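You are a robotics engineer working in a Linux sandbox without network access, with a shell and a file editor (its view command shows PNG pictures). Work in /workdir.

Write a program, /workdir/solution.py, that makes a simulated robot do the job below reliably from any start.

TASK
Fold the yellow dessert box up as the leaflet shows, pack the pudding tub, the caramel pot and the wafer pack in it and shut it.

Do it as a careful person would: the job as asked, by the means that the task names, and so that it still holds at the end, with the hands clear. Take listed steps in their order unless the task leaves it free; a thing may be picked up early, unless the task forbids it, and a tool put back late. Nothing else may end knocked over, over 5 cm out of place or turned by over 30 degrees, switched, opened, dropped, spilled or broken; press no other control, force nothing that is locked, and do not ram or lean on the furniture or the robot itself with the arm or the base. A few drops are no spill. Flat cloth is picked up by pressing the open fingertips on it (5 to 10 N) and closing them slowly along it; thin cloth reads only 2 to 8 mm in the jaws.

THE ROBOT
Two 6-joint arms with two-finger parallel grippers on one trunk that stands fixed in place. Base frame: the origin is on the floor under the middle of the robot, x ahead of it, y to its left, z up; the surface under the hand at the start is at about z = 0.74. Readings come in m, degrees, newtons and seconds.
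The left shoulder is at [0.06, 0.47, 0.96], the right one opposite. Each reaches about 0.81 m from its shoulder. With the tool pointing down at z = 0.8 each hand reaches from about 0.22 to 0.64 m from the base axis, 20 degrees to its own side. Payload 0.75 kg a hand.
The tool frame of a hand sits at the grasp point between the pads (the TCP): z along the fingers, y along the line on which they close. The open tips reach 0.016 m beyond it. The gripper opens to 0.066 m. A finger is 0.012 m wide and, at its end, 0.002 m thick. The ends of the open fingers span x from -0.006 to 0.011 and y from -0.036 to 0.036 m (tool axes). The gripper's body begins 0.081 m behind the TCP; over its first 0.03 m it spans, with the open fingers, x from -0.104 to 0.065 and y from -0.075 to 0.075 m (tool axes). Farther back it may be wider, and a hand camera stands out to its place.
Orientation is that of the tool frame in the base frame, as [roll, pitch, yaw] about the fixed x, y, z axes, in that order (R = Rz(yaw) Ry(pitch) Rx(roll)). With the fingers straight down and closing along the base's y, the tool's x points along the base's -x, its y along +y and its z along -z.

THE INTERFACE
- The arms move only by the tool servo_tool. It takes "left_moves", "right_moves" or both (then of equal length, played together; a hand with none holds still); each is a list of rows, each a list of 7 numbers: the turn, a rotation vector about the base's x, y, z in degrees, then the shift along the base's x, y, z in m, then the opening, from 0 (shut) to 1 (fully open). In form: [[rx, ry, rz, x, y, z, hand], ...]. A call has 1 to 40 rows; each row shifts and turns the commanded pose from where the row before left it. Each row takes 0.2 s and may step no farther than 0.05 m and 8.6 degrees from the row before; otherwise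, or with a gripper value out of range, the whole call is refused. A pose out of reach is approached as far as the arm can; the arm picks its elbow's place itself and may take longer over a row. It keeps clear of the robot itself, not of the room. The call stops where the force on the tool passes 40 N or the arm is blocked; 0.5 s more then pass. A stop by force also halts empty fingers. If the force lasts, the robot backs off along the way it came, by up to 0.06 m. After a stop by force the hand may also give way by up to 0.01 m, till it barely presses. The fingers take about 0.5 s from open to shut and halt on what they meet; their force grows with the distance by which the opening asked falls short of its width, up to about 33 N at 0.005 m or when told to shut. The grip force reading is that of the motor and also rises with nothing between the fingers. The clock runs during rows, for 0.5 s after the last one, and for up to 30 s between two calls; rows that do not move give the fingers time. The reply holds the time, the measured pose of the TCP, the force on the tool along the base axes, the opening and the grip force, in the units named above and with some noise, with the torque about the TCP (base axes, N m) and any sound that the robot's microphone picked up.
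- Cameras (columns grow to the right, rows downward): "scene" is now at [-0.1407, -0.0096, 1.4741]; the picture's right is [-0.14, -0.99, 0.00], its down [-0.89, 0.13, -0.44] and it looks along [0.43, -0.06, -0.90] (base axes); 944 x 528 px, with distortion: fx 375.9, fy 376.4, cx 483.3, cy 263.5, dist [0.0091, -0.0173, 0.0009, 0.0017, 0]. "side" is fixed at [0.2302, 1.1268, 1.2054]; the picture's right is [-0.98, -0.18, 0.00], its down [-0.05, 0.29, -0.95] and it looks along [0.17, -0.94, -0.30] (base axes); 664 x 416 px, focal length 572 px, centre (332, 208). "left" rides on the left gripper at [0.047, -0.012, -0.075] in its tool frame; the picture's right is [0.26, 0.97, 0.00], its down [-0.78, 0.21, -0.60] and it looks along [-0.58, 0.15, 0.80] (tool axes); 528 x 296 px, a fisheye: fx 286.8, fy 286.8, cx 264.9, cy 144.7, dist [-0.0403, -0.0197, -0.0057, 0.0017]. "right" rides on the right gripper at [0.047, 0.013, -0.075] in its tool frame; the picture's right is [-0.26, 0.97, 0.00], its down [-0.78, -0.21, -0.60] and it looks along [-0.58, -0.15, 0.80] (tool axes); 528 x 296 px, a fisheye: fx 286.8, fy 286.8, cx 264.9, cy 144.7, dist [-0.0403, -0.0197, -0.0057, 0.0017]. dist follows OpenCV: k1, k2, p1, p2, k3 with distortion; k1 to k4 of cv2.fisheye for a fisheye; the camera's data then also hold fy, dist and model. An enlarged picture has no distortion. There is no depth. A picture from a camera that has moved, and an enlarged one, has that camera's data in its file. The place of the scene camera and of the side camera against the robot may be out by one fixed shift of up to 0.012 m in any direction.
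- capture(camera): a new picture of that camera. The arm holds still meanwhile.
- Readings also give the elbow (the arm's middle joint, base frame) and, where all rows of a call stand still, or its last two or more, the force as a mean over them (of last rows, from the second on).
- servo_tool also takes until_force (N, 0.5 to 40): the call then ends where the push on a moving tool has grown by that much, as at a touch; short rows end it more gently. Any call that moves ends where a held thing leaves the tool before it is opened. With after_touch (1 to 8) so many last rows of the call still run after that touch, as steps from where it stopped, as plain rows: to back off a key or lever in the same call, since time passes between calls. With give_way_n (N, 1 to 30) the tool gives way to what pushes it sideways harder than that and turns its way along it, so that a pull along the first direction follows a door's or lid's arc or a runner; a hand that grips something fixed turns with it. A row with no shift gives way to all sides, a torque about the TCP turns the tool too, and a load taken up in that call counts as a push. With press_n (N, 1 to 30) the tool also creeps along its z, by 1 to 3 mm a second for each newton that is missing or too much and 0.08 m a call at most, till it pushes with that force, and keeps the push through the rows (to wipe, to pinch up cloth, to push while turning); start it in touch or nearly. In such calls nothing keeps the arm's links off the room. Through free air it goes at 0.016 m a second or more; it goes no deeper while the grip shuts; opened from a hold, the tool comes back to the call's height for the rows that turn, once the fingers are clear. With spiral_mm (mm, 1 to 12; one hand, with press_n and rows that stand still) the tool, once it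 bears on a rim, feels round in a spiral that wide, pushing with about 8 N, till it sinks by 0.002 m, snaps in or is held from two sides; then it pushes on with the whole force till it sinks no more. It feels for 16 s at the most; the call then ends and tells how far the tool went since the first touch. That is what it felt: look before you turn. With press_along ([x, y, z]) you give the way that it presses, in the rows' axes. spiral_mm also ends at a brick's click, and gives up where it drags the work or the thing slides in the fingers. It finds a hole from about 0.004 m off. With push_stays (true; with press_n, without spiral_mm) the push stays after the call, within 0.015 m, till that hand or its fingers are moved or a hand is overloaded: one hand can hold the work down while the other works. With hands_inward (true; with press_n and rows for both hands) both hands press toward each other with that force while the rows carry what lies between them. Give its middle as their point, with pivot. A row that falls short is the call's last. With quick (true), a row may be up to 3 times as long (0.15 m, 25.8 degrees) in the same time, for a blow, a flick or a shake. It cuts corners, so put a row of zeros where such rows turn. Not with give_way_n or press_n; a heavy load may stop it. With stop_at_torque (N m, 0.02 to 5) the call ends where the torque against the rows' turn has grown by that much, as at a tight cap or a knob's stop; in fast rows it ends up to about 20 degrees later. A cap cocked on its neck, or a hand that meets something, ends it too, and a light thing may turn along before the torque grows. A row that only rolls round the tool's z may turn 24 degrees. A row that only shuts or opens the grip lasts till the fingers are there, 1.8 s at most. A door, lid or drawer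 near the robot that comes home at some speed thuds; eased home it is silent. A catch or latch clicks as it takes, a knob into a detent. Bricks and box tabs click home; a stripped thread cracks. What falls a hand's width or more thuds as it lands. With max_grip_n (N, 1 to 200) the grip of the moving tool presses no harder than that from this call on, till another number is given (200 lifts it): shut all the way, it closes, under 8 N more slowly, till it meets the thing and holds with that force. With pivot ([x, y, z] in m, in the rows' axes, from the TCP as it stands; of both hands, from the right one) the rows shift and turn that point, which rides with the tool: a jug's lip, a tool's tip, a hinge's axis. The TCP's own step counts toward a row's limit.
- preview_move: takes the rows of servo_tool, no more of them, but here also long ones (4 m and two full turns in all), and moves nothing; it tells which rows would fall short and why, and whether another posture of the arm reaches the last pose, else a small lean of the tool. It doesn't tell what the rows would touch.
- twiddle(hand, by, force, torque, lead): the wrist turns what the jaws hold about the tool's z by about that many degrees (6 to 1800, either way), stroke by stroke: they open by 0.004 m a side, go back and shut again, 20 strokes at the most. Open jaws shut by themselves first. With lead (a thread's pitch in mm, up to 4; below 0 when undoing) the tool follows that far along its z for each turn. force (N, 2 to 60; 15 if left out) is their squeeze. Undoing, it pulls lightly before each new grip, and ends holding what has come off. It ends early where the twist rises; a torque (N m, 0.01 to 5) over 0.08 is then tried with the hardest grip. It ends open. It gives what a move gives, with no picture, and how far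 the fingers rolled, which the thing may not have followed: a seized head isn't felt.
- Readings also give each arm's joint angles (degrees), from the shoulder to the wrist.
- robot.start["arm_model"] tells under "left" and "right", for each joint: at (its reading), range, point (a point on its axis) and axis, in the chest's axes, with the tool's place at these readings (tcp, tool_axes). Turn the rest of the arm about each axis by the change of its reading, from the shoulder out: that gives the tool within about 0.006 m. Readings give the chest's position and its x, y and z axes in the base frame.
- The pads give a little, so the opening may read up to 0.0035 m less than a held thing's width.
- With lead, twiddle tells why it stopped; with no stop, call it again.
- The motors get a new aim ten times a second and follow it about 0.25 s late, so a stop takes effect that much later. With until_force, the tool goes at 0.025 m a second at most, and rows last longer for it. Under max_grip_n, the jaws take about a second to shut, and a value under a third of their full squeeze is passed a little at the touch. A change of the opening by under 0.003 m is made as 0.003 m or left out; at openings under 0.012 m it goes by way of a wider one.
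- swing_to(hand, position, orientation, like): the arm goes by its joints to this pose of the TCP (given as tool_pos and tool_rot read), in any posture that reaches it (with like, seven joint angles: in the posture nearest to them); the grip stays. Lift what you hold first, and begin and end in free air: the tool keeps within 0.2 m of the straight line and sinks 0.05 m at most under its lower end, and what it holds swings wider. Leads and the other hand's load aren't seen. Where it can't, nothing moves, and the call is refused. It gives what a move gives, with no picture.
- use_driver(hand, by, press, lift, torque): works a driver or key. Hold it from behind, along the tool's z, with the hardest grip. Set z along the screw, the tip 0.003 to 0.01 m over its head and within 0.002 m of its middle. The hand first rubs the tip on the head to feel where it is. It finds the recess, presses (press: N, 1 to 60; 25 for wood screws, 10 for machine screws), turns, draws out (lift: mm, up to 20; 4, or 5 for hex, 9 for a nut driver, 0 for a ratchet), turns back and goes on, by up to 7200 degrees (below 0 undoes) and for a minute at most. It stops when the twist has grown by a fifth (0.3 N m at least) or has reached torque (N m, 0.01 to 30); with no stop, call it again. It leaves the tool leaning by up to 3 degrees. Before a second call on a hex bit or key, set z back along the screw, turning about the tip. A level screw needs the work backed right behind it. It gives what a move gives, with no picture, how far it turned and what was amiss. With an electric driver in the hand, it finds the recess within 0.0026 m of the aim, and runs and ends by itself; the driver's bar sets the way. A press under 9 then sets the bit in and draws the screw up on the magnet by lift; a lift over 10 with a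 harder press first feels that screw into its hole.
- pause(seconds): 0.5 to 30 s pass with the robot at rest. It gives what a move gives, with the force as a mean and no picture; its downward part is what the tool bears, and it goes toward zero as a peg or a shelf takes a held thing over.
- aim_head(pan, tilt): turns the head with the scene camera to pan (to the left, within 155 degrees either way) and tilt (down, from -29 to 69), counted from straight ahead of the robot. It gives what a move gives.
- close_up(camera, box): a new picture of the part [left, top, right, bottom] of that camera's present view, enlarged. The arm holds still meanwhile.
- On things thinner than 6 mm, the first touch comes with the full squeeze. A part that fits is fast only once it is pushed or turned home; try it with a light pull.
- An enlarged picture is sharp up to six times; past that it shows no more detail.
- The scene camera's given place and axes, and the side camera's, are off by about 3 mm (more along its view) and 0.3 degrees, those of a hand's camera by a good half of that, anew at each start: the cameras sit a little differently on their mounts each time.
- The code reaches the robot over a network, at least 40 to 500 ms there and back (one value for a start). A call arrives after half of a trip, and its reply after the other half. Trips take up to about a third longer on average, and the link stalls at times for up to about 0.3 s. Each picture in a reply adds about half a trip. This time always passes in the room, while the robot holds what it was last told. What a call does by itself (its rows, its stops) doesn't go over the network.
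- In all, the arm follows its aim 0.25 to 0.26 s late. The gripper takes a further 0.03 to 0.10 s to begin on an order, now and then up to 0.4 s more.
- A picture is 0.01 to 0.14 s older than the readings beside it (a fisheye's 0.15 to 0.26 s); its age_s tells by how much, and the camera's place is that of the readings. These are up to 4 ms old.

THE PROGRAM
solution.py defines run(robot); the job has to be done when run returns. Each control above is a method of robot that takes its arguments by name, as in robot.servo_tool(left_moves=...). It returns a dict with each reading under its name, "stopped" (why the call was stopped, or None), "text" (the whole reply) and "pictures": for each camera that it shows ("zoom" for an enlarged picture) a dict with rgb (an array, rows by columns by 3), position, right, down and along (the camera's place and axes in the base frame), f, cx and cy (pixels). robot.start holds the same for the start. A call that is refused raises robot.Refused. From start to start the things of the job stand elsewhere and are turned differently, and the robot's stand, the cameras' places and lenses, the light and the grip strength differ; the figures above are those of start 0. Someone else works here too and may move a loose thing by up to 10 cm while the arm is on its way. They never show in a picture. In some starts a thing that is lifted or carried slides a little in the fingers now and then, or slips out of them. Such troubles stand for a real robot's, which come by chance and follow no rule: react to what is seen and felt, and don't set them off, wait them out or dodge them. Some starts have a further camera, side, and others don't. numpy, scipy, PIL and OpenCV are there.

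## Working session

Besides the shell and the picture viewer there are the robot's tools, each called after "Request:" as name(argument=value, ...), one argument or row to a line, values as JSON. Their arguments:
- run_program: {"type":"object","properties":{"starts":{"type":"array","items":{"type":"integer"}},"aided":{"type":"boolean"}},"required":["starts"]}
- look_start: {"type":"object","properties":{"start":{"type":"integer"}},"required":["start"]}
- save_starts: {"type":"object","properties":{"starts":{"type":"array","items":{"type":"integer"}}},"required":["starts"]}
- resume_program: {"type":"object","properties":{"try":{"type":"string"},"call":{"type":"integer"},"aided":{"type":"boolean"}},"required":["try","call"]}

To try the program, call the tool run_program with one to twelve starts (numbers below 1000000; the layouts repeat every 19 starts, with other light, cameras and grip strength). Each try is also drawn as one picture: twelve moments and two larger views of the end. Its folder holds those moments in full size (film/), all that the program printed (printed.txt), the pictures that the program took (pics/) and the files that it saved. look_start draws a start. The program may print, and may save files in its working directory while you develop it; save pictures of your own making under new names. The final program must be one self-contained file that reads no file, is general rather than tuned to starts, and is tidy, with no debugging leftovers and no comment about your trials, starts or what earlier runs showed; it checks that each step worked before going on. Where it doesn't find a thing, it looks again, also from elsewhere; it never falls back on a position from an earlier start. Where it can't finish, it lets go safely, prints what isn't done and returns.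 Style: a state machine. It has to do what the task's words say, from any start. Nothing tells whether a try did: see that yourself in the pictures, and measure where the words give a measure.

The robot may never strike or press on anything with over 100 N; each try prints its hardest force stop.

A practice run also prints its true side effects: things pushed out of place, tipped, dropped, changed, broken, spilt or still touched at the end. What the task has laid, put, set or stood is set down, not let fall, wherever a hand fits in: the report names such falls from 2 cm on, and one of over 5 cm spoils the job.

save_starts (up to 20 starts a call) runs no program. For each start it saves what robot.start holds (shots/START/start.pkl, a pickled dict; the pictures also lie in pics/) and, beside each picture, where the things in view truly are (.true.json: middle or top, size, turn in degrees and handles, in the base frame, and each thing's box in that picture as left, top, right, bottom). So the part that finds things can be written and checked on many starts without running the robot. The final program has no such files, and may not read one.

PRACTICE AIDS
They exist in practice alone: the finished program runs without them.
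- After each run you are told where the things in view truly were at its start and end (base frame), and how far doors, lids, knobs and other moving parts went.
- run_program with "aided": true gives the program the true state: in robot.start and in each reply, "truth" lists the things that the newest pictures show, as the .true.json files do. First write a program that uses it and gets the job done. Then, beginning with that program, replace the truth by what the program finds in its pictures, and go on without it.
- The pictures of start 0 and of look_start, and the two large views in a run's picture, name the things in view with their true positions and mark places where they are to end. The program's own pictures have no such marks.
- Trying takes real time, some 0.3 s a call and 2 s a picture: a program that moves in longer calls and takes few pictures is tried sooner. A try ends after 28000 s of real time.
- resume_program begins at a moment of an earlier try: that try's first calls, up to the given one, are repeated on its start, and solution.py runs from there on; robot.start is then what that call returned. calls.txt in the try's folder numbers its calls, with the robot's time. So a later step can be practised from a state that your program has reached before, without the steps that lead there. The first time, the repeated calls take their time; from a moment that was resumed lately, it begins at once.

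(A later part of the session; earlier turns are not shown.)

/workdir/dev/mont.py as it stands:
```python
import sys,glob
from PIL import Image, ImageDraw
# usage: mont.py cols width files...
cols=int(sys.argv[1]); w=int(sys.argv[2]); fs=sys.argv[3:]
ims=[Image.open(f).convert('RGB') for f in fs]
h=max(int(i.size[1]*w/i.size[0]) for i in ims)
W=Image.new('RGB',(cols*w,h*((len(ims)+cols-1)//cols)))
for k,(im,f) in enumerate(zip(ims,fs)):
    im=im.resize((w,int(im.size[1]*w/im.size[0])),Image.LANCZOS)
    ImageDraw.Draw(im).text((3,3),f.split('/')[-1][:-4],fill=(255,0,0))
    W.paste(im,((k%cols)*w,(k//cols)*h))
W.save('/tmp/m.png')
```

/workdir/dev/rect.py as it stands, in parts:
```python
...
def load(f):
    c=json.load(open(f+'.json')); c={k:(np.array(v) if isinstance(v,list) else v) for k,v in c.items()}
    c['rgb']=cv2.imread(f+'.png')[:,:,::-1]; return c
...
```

View /tmp/m.png

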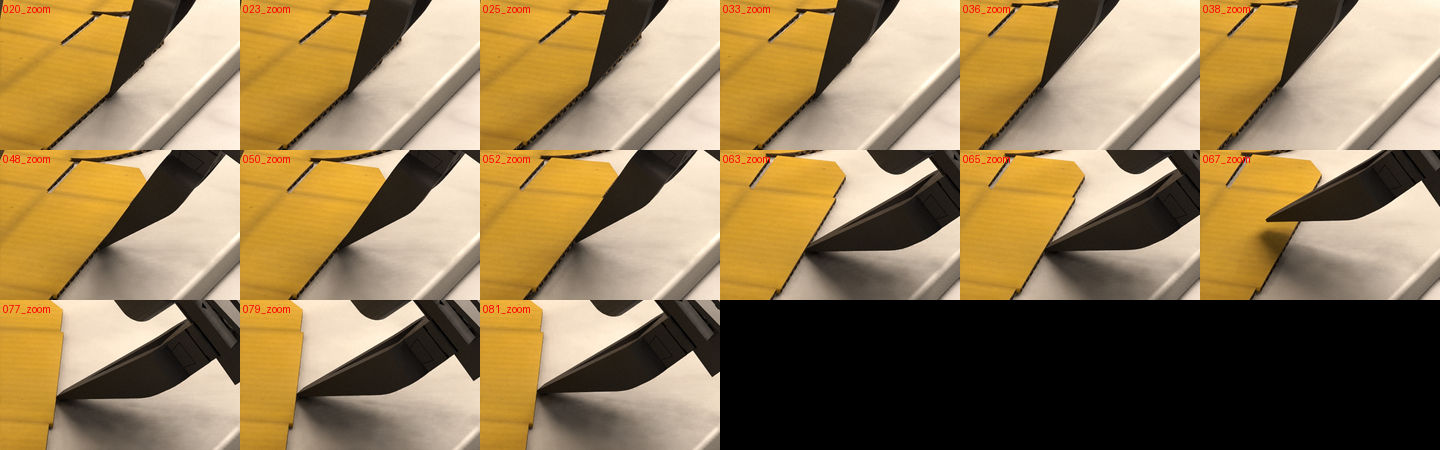

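```bash
cd /workdir; ls; ls dev runs; cat dev/lib0.py dev/kin.py dev/bot.py
```

```text
dev
pics
runs
shots
solution.py
start0
dev:
an4.py
an5.py
bot.py
e1.py
e2.py
e3.py
e4.py
e5.py
e6.py
e7.py
e8.py
kin.py
last.sh
lib0.py
mk.sh
mont.py
rect.py

runs:
002_start0
003_start0
004_start0
005_start0
006_start0
007_start0
008_start0
008_start21
009_start0
010_start6
011_start6
012_start6
013_start6
014_start6
015_start6
import numpy as np, cv2, pickle, json
from scipy.spatial.transform import Rotation as Rot
np.set_printoptions(precision=4, suppress=True, linewidth=200)
def rpy(a): return Rot.from_euler('xyz',a,degrees=True).as_matrix()
def rv(v): return Rot.from_rotvec(np.asarray(v,float),degrees=True).as_matrix()
def unit(v):
    v=np.asarray(v,float); return v/np.linalg.norm(v)
def frame(z,y=None,x=None):
    z=unit(z)
    if y is not None:
        y=np.asarray(y,float); y=unit(y-z*(y@z)); x=np.cross(y,z)
    else:
        x=np.asarray(x,float); x=unit(x-z*(x@z)); y=np.cross(z,x)
    return np.c_[x,y,z]
DOWN=frame([0,0,-1],[0,1,0])
def proj(c,P):
    P=np.atleast_2d(P)-c['position']
    x=P@c['right']/(P@c['along']); y=P@c['down']/(P@c['along'])
    return np.c_[c['cx']+c['f']*x,c['cy']+c['f']*y]
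class Bot:
    def __init__(s,robot):
        s.r=robot; s.last=robot.start; s.cmd={}; s.g={}; s.cam={}; s.n=0
        for h in ('left','right'):
            s.cmd[h]=s.pose(h); s.g[h]=min(1,s.last[h+'_opening']/0.066)
        s.cam.update(robot.start.get('pictures',{}))
    def pose(s,h): return np.array(s.last[h+'_tool_pos']),rpy(s.last[h+'_tool_rot'])
    def call(s,name,**k):
        r=getattr(s.r,name)(**k); s.n+=1
        if 'left_tool_pos' in r: s.last=r
        s.cam.update(r.get('pictures') or {})
        return r
    def rows(s,h,wps,step=0.03,astep=8):
        p,R=s.cmd[h]; g=s.g[h]; out=[]
        for w in wps:
            p2=np.asarray(w[0],float) if w[0] is not None else p; R2=w[1] if len(w)>1 and w[1] is not None else R
            if len(w)>2 and w[2] is not None: g=w[2]
            v=Rot.from_matrix(R2@R.T).as_rotvec(degrees=True)
            n=int(max(1,np.ceil(np.linalg.norm(p2-p)/step-1e-6),np.ceil(np.linalg.norm(v)/astep-1e-6)))
            out+= [[*map(float,v/n),*map(float,(p2-p)/n),float(g)]]*n
            p,R=p2,R2
        s.cmd[h]=(p,R); s.g[h]=g
        return out
    def move(s,left=None,right=None,step=0.03,astep=8,wait=0,**k):
        rows={}
        for h,w in (('left',left),('right',right)):
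            if w is not None: rows[h]=s.rows(h,w,step,astep)
        n=max(len(v) for v in rows.values())+wait
        for h in rows: rows[h]+= [[0,0,0,0,0,0,float(s.g[h])]]*(n-len(rows[h]))
        for i in range(0,n,40):
            r=s.call('servo_tool',**{h+'_moves':v[i:i+40] for h,v in rows.items()},**k)
            if r['stopped']: print('STOP',r['stopped'][:70]); break
        return r
    def go(s,h,p=None,R=None,g=None,**k): return s.move(**{h:[(p,R,g)]},**k)
    def rep(s,h,tag=''):
        p,R=s.pose(h); pc,Rc=s.cmd[h]
        print(f'[{s.n}]',tag,h,'p',p,'err mm',np.round((p-pc)*1000,1),'rot',np.round(Rot.from_matrix(R@Rc.T).as_rotvec(degrees=True),1),'F',s.last[h+'_contact_force'],'open',s.last[h+'_opening'],s.last[h+'_grip_force'])
    def zoom(s,cam,P,half):
        c=s.cam[cam]; u=proj(c,P)[0]; H,W=c['rgb'].shape[:2]
        k=c['f']*half/((np.asarray(P)-c['position'])@c['along'])
        return s.call('close_up',camera=cam,box=[float(u[0]-k),float(u[1]-k*H/W),float(u[0]+k),float(u[1]+k*H/W)])
def truth(r):
    return {t['name'].replace('yellow dessert box ',''):t for t in r.get('truth',[])}
def show(r):
    T=truth(r)
    b=T.get('yellow dessert box')
    print('   TRUE',(b['centre'],b['yaw'],b['tilt']) if b else '',{k:t['now'] for k,t in T.items() if 'now' in t})
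def tipto(tip,R,dy=0.0): return np.asarray(tip,float)-R@np.array([0.002,dy,0.016])
def touch(b,h,d,F=3):
    p0=b.cmd[h][0].copy(); m0=b.pose(h)[0]
    r=b.go(h,p0+d,until_force=F,step=0.003)
    if r['stopped']:
        u=unit(d); b.cmd[h]=(p0+u*((b.pose(h)[0]-p0)@u),b.cmd[h][1])
    return r
def skew(a): return np.array([[0,-a[2],a[1]],[a[2],0,-a[0]],[-a[1],a[0],0]])
def axrot(a,t):
    K=skew(a); return np.eye(3)+np.sin(t)*K+(1-np.cos(t))*K@K
def logR(R): return Rot.from_matrix(R).as_rotvec()
JI=[0,1,3,4,5,6]
class Kin:
    def __init__(s,start,h):
        m=start['arm_model'][h]; c=np.array(start['chest position'])
        s.q0=np.radians(np.array(m['at'])[JI]); s.lim=np.radians(np.array(m['range'])[JI])
        s.pt=np.array(m['point'])[JI]+c; s.ax=np.array([unit(m['axis'][i]) for i in JI])
        s.p0=np.array(m['tcp'])+c; s.R0=Rot.from_matrix(np.array(m['tool_axes']).T).as_matrix()
    def fk(s,q,full=False):
        R=np.eye(3); t=np.zeros(3); P=[]; A=[]
        for i in range(6):
            P.append(R@s.pt[i]+t); A.append(R@s.ax[i])
            Ri=axrot(s.ax[i],q[i]-s.q0[i]); t=t+R@(s.pt[i]-Ri@s.pt[i]); R=R@Ri
        p=R@s.p0+t
        if not full: return p,R@s.R0
        P=np.array(P);A=np.array(A)
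        return p,R@s.R0,np.vstack([np.cross(A,p-P).T,A.T]),P
    def ik(s,p,R,q,n=40):
        q=np.array(q,float)
        for _ in range(n):
            p1,R1,J,_=s.fk(q,True); e=np.r_[p-p1,0.2*logR(R@R1.T)]; J[3:]*=0.2
            if e@e<1e-12: break
            d=np.linalg.solve(J.T@J+(1e-6+0.02*(e@e))*np.eye(6),J.T@e)
            q=np.clip(q+d*min(1,0.3/np.abs(d).max()),s.lim[:,0],s.lim[:,1])
        return q,np.sqrt(e@e)
BAND=np.radians([0.25,0.5,0.42,0.15,0.15,0.25]); SAG=np.radians([0,-0.9,-0.3,0,0,0])
class Arm:
    def __init__(s,start,h):
        s.h=h; s.k=Kin(start,h); s.q=s.k.q0.copy(); s.lag=np.zeros(6); s.trim=np.zeros(6); s.push=np.zeros(3); s.g=1.0
        s.want=s.k.fk(s.q); s.cmd=s.k.fk(s.q+SAG)
    def rows(s,wps,step,astep):
        out=[]
        for w in wps:
            p0,R0=s.want; f0=s.push.copy()
            p1=np.asarray(w['p'],float) if w.get('p') is not None else p0; R1=w['R'] if w.get('R') is not None else R0
            f1=np.asarray(w['f'],float) if w.get('f') is not None else f0
            g0=s.g; g1=w['g'] if w.get('g') is not None else g0
            v=logR(R1@R0.T); st=w.get('step',step)
            n=int(max(w.get('n',1),np.ceil(np.linalg.norm(p1+f1-p0-f0)/st-1e-6),np.ceil(np.degrees(np.linalg.norm(v))/astep-1e-6)))
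            for i in range(1,n+1):
                t=i/n; s.want=(p0+(p1-p0)*t,Rot.from_rotvec(v*t).as_matrix()@R0); s.push=f0+(f1-f0)*t; s.g=g0+(g1-g0)*t if w.get('slow') else g1
                q,e=s.k.ik(*s.want,s.q)
                if e>0.002 and i==n: print('IK MISS',s.h,round(e,4),np.round(np.degrees(q)))
                s.lag=np.clip(s.lag+4*(q-s.q),-BAND,BAND); s.q=q
                out.append(s.row())
        return out
    def row(s):
        p,R=s.k.fk(s.q+SAG+s.trim+s.lag); p=p+s.push
        r=[*map(float,np.degrees(logR(R@s.cmd[1].T))),*map(float,p-s.cmd[0]),float(s.g)]; s.cmd=(p,R)
        return r
class Bot:
    def __init__(s,robot):
        s.r=robot; s.last=robot.start; s.cam=dict(robot.start.get('pictures',{})); s.n=0
        s.a={h:Arm(robot.start,h) for h in('left','right')}
    def pose(s,h): return np.array(s.last[h+'_tool_pos']),rpy(s.last[h+'_tool_rot'])
    def qm(s,h): return s.a[h].k.ik(*s.pose(h),np.radians(np.array(s.last[h+'_joint angles'])[JI]))[0]
    def call(s,name,**k):
        r=getattr(s.r,name)(**k); s.n+=1
        if 'left_tool_pos' in r: s.last=r
        s.cam.update(r.get('pictures') or {})
        with open('snap.pkl','ab') as f: pickle.dump((s.n,{h:{k:(v.__dict__ if k=='k' else v) for k,v in a.__dict__.items()} for h,a in s.a.items()},{k:dict(c,rgb=np.zeros(c['rgb'].shape[:2]+(0,))) for k,c in s.cam.items()},{k:v for k,v in s.last.items() if k!='pictures'}),f)
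        return r
    def swing(s,h,p,R):
        a=s.a[h]; q=a.k.ik(np.array(p),R,a.q,200)[0]; a.q=q; a.want=(np.array(p,float),R); a.lag[:]=0; a.push[:]=0; a.trim[:]=0
        a.cmd=a.k.fk(q+SAG)
        s.call('swing_to',hand=h,position=a.cmd[0].tolist(),orientation=Rot.from_matrix(a.cmd[1]).as_euler('xyz',degrees=True).tolist(),like=np.insert(np.degrees(q),2,0).tolist())
    def send(s,rows,wait=0,**k):
        n=max(len(v) for v in rows.values())+wait
        for h in rows: rows[h]+= [[0,0,0,0,0,0,float(s.a[h].g)]]*(n-len(rows[h]))
        for i in range(0,n,40):
            r=s.call('servo_tool',**{h+'_moves':v[i:i+40] for h,v in rows.items()},**k)
            for l in r['text'].split('\n'):
                if ':' not in l or not l.startswith(('left','right','time','chest','head')) or 'out of reach' in l: print('  !',s.n,l[:200])
            if r['stopped']: break
        return r
    def move(s,left=None,right=None,step=0.03,astep=7,wait=0,**k):
        return s.send({h:s.a[h].rows(w,step,astep) for h,w in(('left',left),('right',right)) if w is not None},wait,**k)
    def go(s,h,p=None,R=None,g=None,f=None,**k): return s.move(**{h:[dict(p=p,R=R,g=g,f=f)]},**k)
    def by(s,h,d,**k): return s.go(h,s.a[h].want[0]+d,**k)
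    def settle(s,*hs,tol=0.0012,n=3):
        for _ in range(n):
            rows={}
            for h in hs:
                a=s.a[h]
                if np.linalg.norm(s.pose(h)[0]-a.want[0])<tol: continue
                e=a.q-s.qm(h); lag=np.clip(a.lag+6*e,-BAND,BAND)
                a.trim+=e*0.8; a.lag=a.lag+0.6*(lag-a.lag); rows[h]=[a.row()]
            if not rows: break
            s.send(rows,wait=1)
    def rep(s,h,tag=''):
        p,R=s.pose(h); pc,Rc=s.a[h].want
        print(f'[{s.n}]',tag,h,'err',np.round((p-pc)*1000,1),'rot',np.round(np.degrees(logR(R@Rc.T)),1),'F',s.last[h+'_contact_force'],'op',s.last[h+'_opening'])
    def zoom(s,cam,P,half):
        c=s.cam[cam]; u=proj(c,P)[0]; H,W=c['rgb'].shape[:2]
        k=c['f']*half/((np.asarray(P)-c['position'])@c['along'])
        return s.call('close_up',camera=cam,box=[float(u[0]-k),float(u[1]-k*H/W),float(u[0]+k),float(u[1]+k*H/W)])
def show(r):
    T=truth(r); b=T.get('yellow dessert box')
    print('   T',(b['centre'],b['yaw'],b['tilt']) if b else '',{k:t['now'] for k,t in T.items() if 'now' in t and abs(t['now'])>0.4})

def resume(robot,run,n):
    b=Bot.__new__(Bot); b.r=robot; b.a={}
    with open(f'/workdir/runs/{run}/snap.pkl','rb') as f:
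        while True:
            m,A,cam,last=pickle.load(f)
            if m==n: break
    for h,d in A.items():
        a=Arm.__new__(Arm); a.__dict__.update(d); a.k=Kin.__new__(Kin); a.k.__dict__.update(d['k']); b.a[h]=a
    b.n=n; b.cam=cam; b.last=last
    return b
```

View /workdir/start0/pics/000_scene.png

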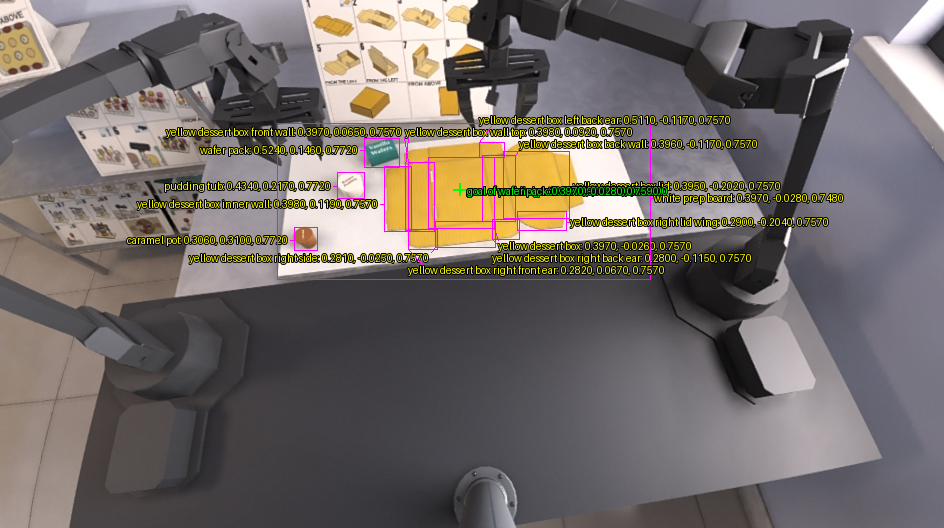

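```bash
cd /workdir; ls runs/002_start0/pics runs/003_start0/pics | head -60; python -c "
import json
t=json.load(open('shots/0/pics/000_scene.true.json'))
t=t if isinstance(t,list) else t
print(json.dumps(t)[:3500])"; cat dev/e8.py
```

```text
runs/002_start0/pics:
000_left.json
000_left.png
000_right.json
000_right.png
000_scene.json
000_scene.png
000_side.json
000_side.png
003_scene.json
003_scene.png
004_zoom.json
004_zoom.png
005_zoom.json
005_zoom.png
006_zoom.json
006_zoom.png
007_zoom.json
007_zoom.png
008_zoom.json
008_zoom.png
009_zoom.json
009_zoom.png
010_zoom.json
010_zoom.png
011_zoom.json
011_zoom.png
012_zoom.json
012_zoom.png

runs/003_start0/pics:
000_left.json
000_left.png
000_right.json
000_right.png
000_scene.json
000_scene.png
000_side.json
000_side.png
007_scene.json
007_scene.png
056_zoom.json
056_zoom.png
059_zoom.json
059_zoom.png
060_left.json
060_left.png
062_zoom.json
062_zoom.png
063_zoom.json
063_zoom.png
068_zoom.json
068_zoom.png
069_zoom.json
069_zoom.png
070_left.json
070_left.png
082_zoom.json
082_zoom.png
{"time_s": 0.0, "things": [{"name": "yellow dessert box", "centre": [0.397, -0.026, 0.757], "size": [0.183, 0.133, 0.003], "yaw": 180.0, "tilt": 0, "foot_top_z": [0.756, 0.759], "box": [428, 157, 494, 228]}, {"name": "pudding tub", "centre": [0.434, 0.217, 0.772], "size": [0.054, 0.054, 0.033], "yaw": -55.0, "tilt": 0, "foot_top_z": [0.756, 0.789], "box": [337, 172, 364, 198]}, {"name": "yellow dessert box inside", "top": [0.397, -0.028, 0.759], "size": [0.156, 0.096], "yaw": 180.0}, {"name": "caramel pot", "centre": [0.306, 0.31, 0.772], "size": [0.04, 0.04, 0.033], "yaw": 4.0, "tilt": 0, "foot_top_z": [0.756, 0.789], "box": [294, 227, 317, 250]}, {"name": "wafer pack", "centre": [0.524, 0.146, 0.772], "size": [0.07, 0.04, 0.032],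 "yaw": -74.0, "tilt": 0, "foot_top_z": [0.756, 0.788], "box": [364, 138, 399, 167]}, {"name": "yellow dessert box back wall", "centre": [0.396, -0.117, 0.757], "moves": "turns", "axis": [-1.0, 0.01, 0.0], "pivot": [0.396, -0.093, 0.757], "now": -0.0, "shut_open": [90.0, 0.0], "box": [482, 155, 515, 221]}, {"name": "yellow dessert box right back ear", "centre": [0.28, -0.115, 0.757], "handles": [[0.284, -0.136, 0.757]], "moves": "turns", "axis": [-1.0, 0.01, 0.0], "pivot": [0.28, -0.088, 0.757], "now": 0.0, "shut_open": [90.0, 0.0], "box": [492, 219, 519, 239]}, {"name": "yellow dessert box inner wall", "centre": [0.398, 0.119, 0.757], "handles": [[0.398, 0.135, 0.757]], "moves": "turns", "axis": [1.0, -0.01, 0.0], "pivot": [0.398, 0.095, 0.757], "now": 0.0, "shut_open": [90.0, 0.0], "box": [384, 166, 408, 231]}, {"name": "yellow dessert box right side", "centre": [0.281, -0.025, 0.757], "moves": "turns", "axis": [0.01, 1.0, 0.0], "pivot": [0.305, -0.025, 0.757], "now": 0.0, "shut_open": [90.0, 0.0], "box": [435, 221, 495, 247]}, {"name": "yellow dessert box wall top", "centre": [0.398, 0.092, 0.757], "moves": "turns", "axis": [1.0, -0.01, 0.0], "pivot": [0.398, 0.089, 0.757], "now": -0.0, "shut_open": [90.0, 0.0], "box": [405, 166, 411, 230]}, {"name": "white prep board", "centre": [0.397, -0.028, 0.748], "size": [0.8, 0.33, 0.016], "yaw": -90.0, "tilt": 0, "foot_top_z": [0.74, 0.756], "box": [277, 123, 650, 279]}, {"name": "yellow dessert box right lid wing", "centre": [0.29, -0.204, 0.757], "handles": [[0.276, -0.215, 0.757]], "moves": "turns", "axis": [0.01, 1.0, 0.0], "pivot": [0.308, -0.202, 0.757], "now": 0.0, "shut_open": [90.0, 0.0], "box": [517, 211, 566, 230]}, {"name": "yellow dessert box lid", "centre": [0.395, -0.202, 0.757], "moves": "turns", "axis": [-1.0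, 0.01, 0.0], "pivot": [0.396, -0.141, 0.757], "now": 0.0, "shut_open": [90.0, 0.0], "box": [503, 151, 569, 218]}, {"name": "yellow dessert box right front ear", "centre": [0.282, 0.067, 0.757], "handles": [[0.286, 0.09, 0.757]], "moves": "turns", "axis": [1.0, -0.01, 0.0], "pivot": [0.281, 0.038, 0.757], "now": -0.0, "shut_open": [90.0, 0.0], "box": [408, 229, 437, 249]}, {"name": "yellow dessert box front wall", "centre": [0.397, 0.065, 0.757], "moves": "turns", "axis": [1.0, -0.01, 0.0], "pivot": [0.397, 0.041, 0.757], "now": -0.0, "shut_open": [90.0, 0.0], "box": [408, 162, 434, 231]}, {"name": "yellow dessert box left back ear", "centre": [0.511, -0.117, 0.757], "handles": [[0.501, -0.138, 0.757]], "moves": "turns", "axis": [-1.0, 0.01, 0.0], "pivot": [0.512, -0.09, 0.757], "now": 0.0, "shut_open": [90.0, 0.0], "box": [479, 142, 504, 157]}]}
def land(b,h,depth=0.02):
    a=b.a[h]; b.by(h,[0,0,-depth],step=0.005); p=b.pose(h)[0]; e=p-a.want[0]
    a.want=(a.want[0]+[0,0,e[2]],a.want[1]); a.push=np.array([0,0,-e[2]]); a.q=a.k.ik(*a.want,a.q)[0]
    return e
def run(robot):
    b=Bot(robot)
    RL=frame([0.1,-0.6,-1],x=[-1,0,0])
    b.swing('left',[0.45,0.12,0.9],RL); b.swing('right',[0.33,-0.12,0.9],frame([0.2,0,-1],y=[-1,0,0]))
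    b.call('aim_head',pan=-5,tilt=55); b.call('capture',camera='scene')
    b.move(left=[dict(p=tipto([0.50,0.0,0.78],RL),g=0)]); b.settle('left')
    print(land(b,'left')); b.go('left',f=[0,0,-0.03])
    for tilt,push in ((10,0.015),(10,0.03),(25,0.02),(45,0.02),(45,0.035)):
        RR=frame([np.tan(np.radians(tilt)),0,-1],y=[-1,0,0])
        r=b.zoom('side',[0.38,-0.08,0.76],0.2); x=truth(r)['right side']['centre'][0]-0.024
        b.go('right',tipto([x-0.010,-0.095,0.77],RR,0.034),RR,g=1,f=[0,0,0]); b.settle('right')
        e=land(b,'right',0.022); print('tilt',tilt,push,'land',np.round(e*1000,1))
        b.go('right',f=[0.010+push,0,-0.002],step=0.003); b.rep('right'); C=[x,-0.095,0.765]; show(b.zoom('side',C,0.06))
        for dz in (0.006,0.005):
            b.by('right',[0,0,dz],step=0.002); b.rep('right'); show(b.zoom('side',C,0.06))
        b.by('right',[-0.02,0,0.02],f=[0,0,0])
```

```bash
cd /workdir; python dev/mont.py 3 520 runs/002_start0/pics/00[4-9]_zoom.png runs/002_start0/pics/01*_zoom.png
```

```text
(no output)
```

View /tmp/m.png

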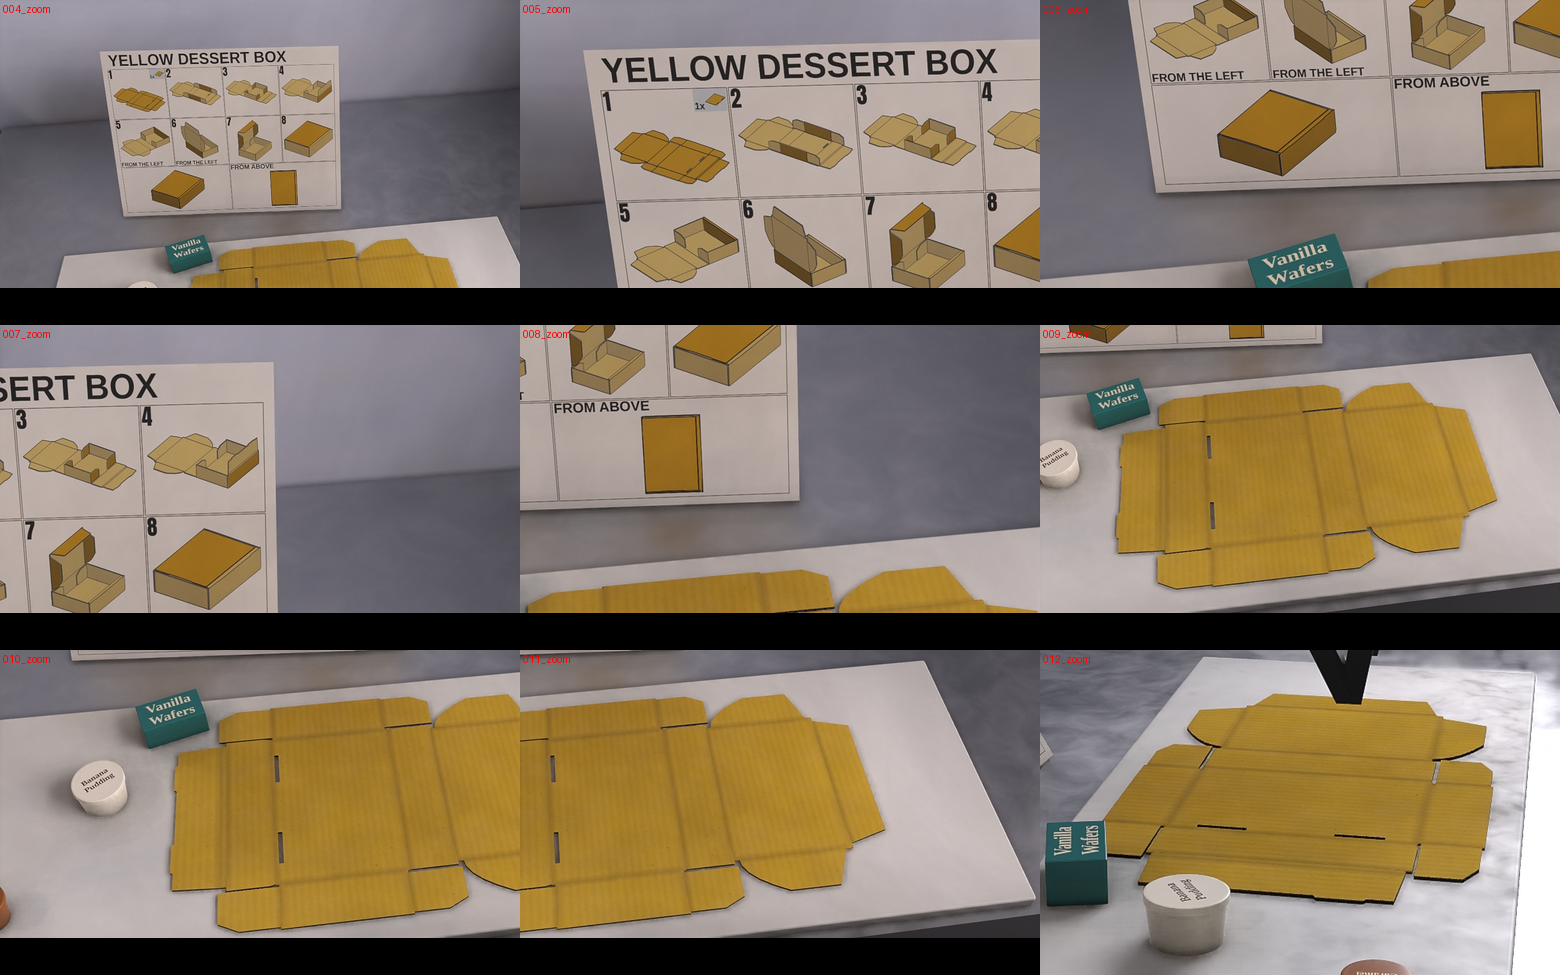

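```bash
cd /workdir; cat dev/rect.py; cat start0/pics/000_left.json; echo; cat start0/pics/000_scene.json; echo; cat runs/002_start0/pics/011_zoom.json; echo; python - <<'E'
import pickle
s=pickle.load(open('shots/0/start.pkl','rb'))
print(s.keys()); print(s['pictures']['left'].keys()); print(s['arm_model']['left'])
E
```

```text
exec(open('lib0.py').read())
def load(f):
    c=json.load(open(f+'.json')); c={k:(np.array(v) if isinstance(v,list) else v) for k,v in c.items()}
    c['rgb']=cv2.imread(f+'.png')[:,:,::-1]; return c
S=3600
u,v=np.meshgrid(np.arange(0.15,-0.15,-1/S),np.arange(0.19,-0.29,-1/S),indexing='ij')
out=[]
yaw=np.radians(-0.5)
for f in ['010','011']:
    c=load(f'../runs/002_start0/pics/{f}_zoom')
    P=np.c_[0.397+u.ravel()*np.cos(yaw)-v.ravel()*np.sin(yaw),-0.026+u.ravel()*np.sin(yaw)+v.ravel()*np.cos(yaw),np.full(u.size,0.759)]
    m=proj(c,P).reshape(u.shape+(2,)).astype(np.float32)
    out.append(cv2.remap(np.ascontiguousarray(c['rgb']),m,None,cv2.INTER_CUBIC))
im=np.where((v>-0.055)[...,None],out[0],out[1])
cv2.imwrite('/tmp/rect.png',im[:,:,::-1])
hsv=cv2.cvtColor(im,cv2.COLOR_RGB2HSV); mask=((hsv[...,1]>130)&(hsv[...,0]>12)&(hsv[...,0]<35)&(hsv[...,2]>85)).astype(np.uint8)
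cs,_=cv2.findContours(mask,cv2.RETR_CCOMP,cv2.CHAIN_APPROX_NONE)
for k in cs:
    if cv2.contourArea(k)>300:
        a=cv2.approxPolyDP(k,2.5,True)[:,0]
        print([(round(float(150-y/S*1000),1),round(float(190-x/S*1000),1)) for x,y in a])
{"position": [0.2956, 0.2273, 1.0604], "right": [-0.2518, 0.9676, 0.0188], "down": [0.7869, 0.1934, 0.5861], "along": [0.5635, 0.1625, -0.81], "f": 286.8, "cx": 264.9, "cy": 144.7, "fy": 286.8, "dist": [-0.0403, -0.0197, -0.0057, 0.0017], "model": "fisheye", "age_s": 0.25}
{"position": [-0.1407, -0.0096, 1.4741], "right": [-0.1427, -0.9898, 0.0], "down": [-0.8905, 0.1284, -0.4365], "along": [0.432, -0.0623, -0.8997], "f": 375.9, "cx": 483.3, "cy": 263.5, "fy": 376.4, "dist": [0.0091, -0.0173, 0.0009, 0.0017, 0], "model": "radial", "age_s": 0.087}
{"position": [-0.121, -0.012, 1.4959], "right": [-0.1384, -0.9904, 0.0], "down": [-0.7362, 0.1029, -0.6689], "along": [0.6625, -0.0926, -0.7433], "f": 1515.2, "cx": 258.9, "cy": 87.4, "age_s": 0.089}
dict_keys(['stopped', 'text', 'time', 'left_tool_pos', 'left_tool_rot', 'left_contact_force', 'left_ft_torque', 'left_opening', 'left_grip_force', 'left_joint angles', 'left_elbow', 'right_tool_pos', 'right_tool_rot', 'right_contact_force', 'right_ft_torque', 'right_opening', 'right_grip_force', 'right_joint angles', 'right_elbow', 'chest position', 'chest axes', 'head pan, tilt', 'pictures', 'arm_model'])
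dict_keys(['position', 'right', 'down', 'along', 'f', 'cx', 'cy', 'fy', 'dist', 'model', 'age_s', 'rgb'])
{'at': [39.12, 3.17, 0.0, 100.9, 0.01, 77.16, 38.92], 'range': [[-175.0, 175.0], [-104.0, 70.0], [0.0, 0.0], [2.0, 178.0], [-175.0, 175.0], [-105.0, 126.0], [-175.0, 175.0]], 'point': [[0.06, 0.47, -0.0481], [0.06, 0.47, 0.0], [0.06, 0.47, 0.0], [0.119, 0.422, 0.2963], [0.2695, 0.2996, 0.2476], [0.3447, 0.2384, 0.2233], [0.343, 0.2398, 0.1186]], 'axis': [[0.0, 0.0, -1.0], [0.631, 0.7758, 0.0], [0.0, 0.0, 0.0], [0.631, 0.7758, 0.0], [-0.7525, 0.612, 0.2431], [0.6309, 0.7758, -0.0002], [0.0169, -0.0134, 0.9998]], 'slides': [False, False, False, False, False, False, False], 'tcp': [0.3415, 0.2411, 0.0236], 'tool_axes': [[-0.9999, 0.0025, 0.0161], [0.0027, 0.9999, 0.0134], [-0.0161, 0.0134, -0.9998]]}
```

```bash
cd /workdir; python dev/mont.py 2 660 start0/pics/000_left.png start0/pics/000_right.png shots/6/pics/000_side.png shots/3/pics/000_side.png
```

```text
(no output)
```

View /tmp/m.png

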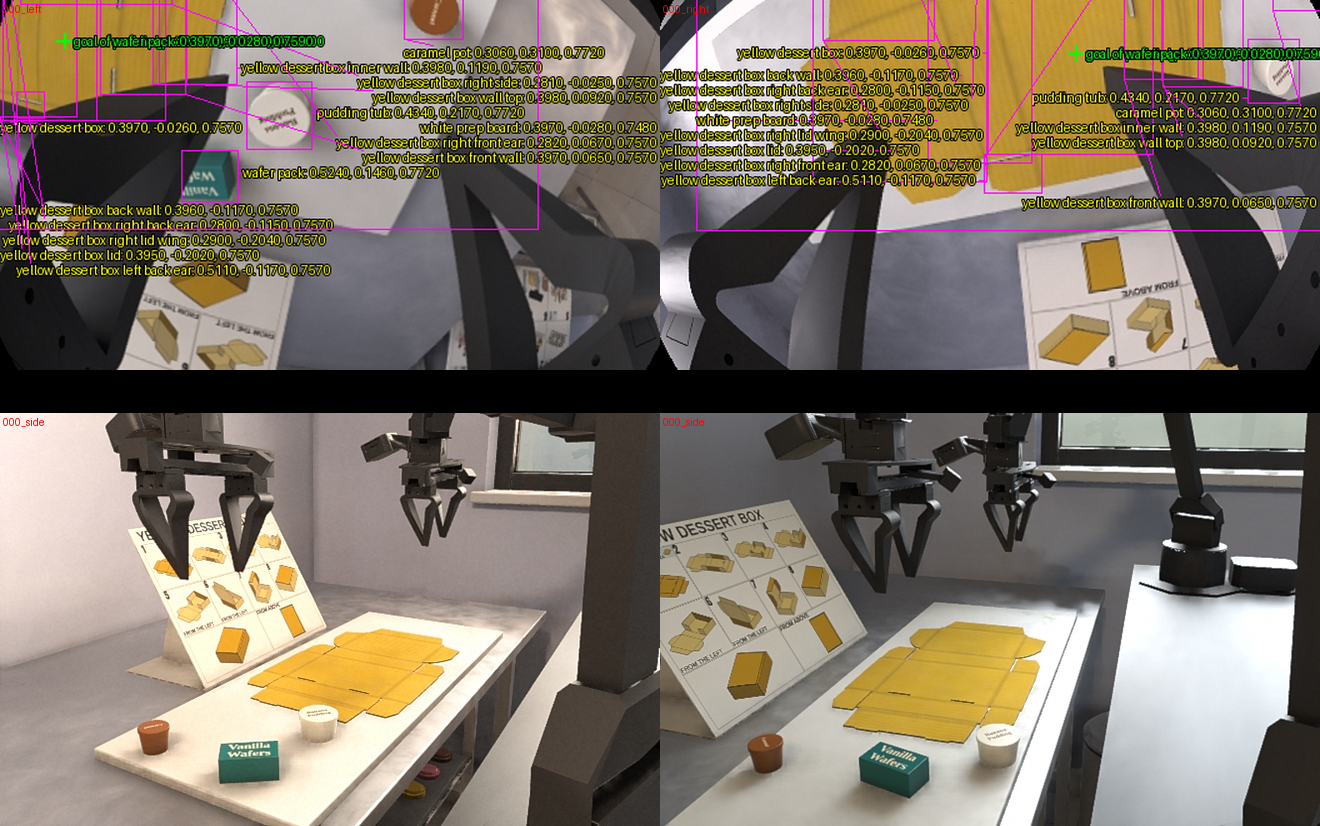

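```bash
cd /workdir/dev; python rect.py; cat > /tmp/w.py <<'E'
import cv2
im=cv2.imread('/tmp/rect.png'); print(im.shape)
cv2.imwrite('/tmp/m.png',cv2.resize(im,None,fx=0.8,fy=0.8,interpolation=cv2.INTER_AREA))
E
python /tmp/w.py
```

```text
[(86.4, 165.3), (70.6, 165.6), (67.2, 168.3), (38.3, 168.6), (35.8, 168.3), (33.9, 165.8), (-29.7, 165.6), (-32.2, 166.1), (-34.7, 168.6), (-64.4, 168.9), (-68.9, 165.8), (-85.6, 165.6), (-88.9, 113.9), (-92.8, 113.6), (-93.3, 70.3), (-91.9, 64.7), (-93.1, 64.2), (-93.3, 61.7), (-95.0, 62.2), (-94.4, 71.9), (-95.3, 71.9), (-95.6, 75.8), (-94.7, 77.2), (-95.6, 80.6), (-94.4, 80.8), (-94.4, 83.6), (-95.6, 84.7), (-94.4, 84.7), (-94.4, 87.5), (-95.3, 87.8), (-94.4, 88.6), (-94.4, 91.4), (-95.3, 91.7), (-95.0, 93.1), (-94.4, 92.2), (-94.4, 95.0), (-95.3, 95.3), (-95.3, 96.4), (-94.4, 96.1), (-94.4, 98.9), (-95.3, 99.2), (-95.3, 100.8), (-94.4, 100.3), (-94.4, 102.8), (-95.3, 103.1), (-94.4, 106.7), (-95.3, 105.6), (-95.3, 108.3), (-94.4, 108.3), (-94.2, 111.1), (-94.7, 110.6), (-95.3, 111.9), (-94.2, 111.9), (-95.3, 114.2), (-95.6, 121.1), (-128.1, 121.1), (-138.1, 101.4), (-138.3, 62.2), (-140.8, 61.1), (-140.0, 60.6), (-140.8, -66.9), (-138.9, -67.8), (-139.2, -101.4), (-129.4, -121.7), (-96.7, -121.9), (-95.8, -109.7), (-96.1, -68.6), (-94.2, -67.8), (-92.2, -70.8), (-92.8, -118.9), (-89.2, -120.3), (-89.7, -125.3), (-95.6, -126.4), (-102.5, -130.6), (-112.5, -140.8), (-120.6, -153.1), (-128.3, -168.3), (-128.9, -219.4), (-90.6, -235.3), (-89.7, -241.9), (-83.6, -243.9), (-71.9, -281.9), (69.2, -282.5), (81.1, -244.2), (86.7, -242.5), (87.2, -236.4), (126.7, -220.0), (126.7, -168.6), (118.9, -153.3), (111.1, -141.4), (100.3, -130.6), (93.9, -126.7), (88.9, -125.6), (87.5, -121.1), (88.3, -119.7), (91.9, -118.6), (91.7, -70.8), (93.1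, -67.8), (95.6, -68.6), (95.3, -122.5), (128.1, -122.5), (138.1, -103.1), (138.1, -68.6), (140.0, -66.9), (140.8, 1.1), (140.6, 60.6), (138.6, 61.9), (139.2, 100.6), (128.9, 120.3), (96.7, 120.3), (96.1, 61.4), (93.3, 61.4), (92.8, 64.4), (94.2, 66.4), (95.0, 73.6), (95.0, 112.2), (94.2, 113.1), (91.1, 112.8), (90.0, 114.2), (87.5, 164.4)]
[(-31.4, 59.2), (-32.2, 55.3), (-67.8, 55.6), (-68.9, 56.9), (-67.8, 60.0), (-65.3, 60.3), (-31.9, 60.0)]
[(70.3, 55.8), (69.4, 55.0), (37.2, 55.0), (33.6, 55.8), (33.3, 59.2), (69.4, 59.7)]
(1080, 1728, 3)
```

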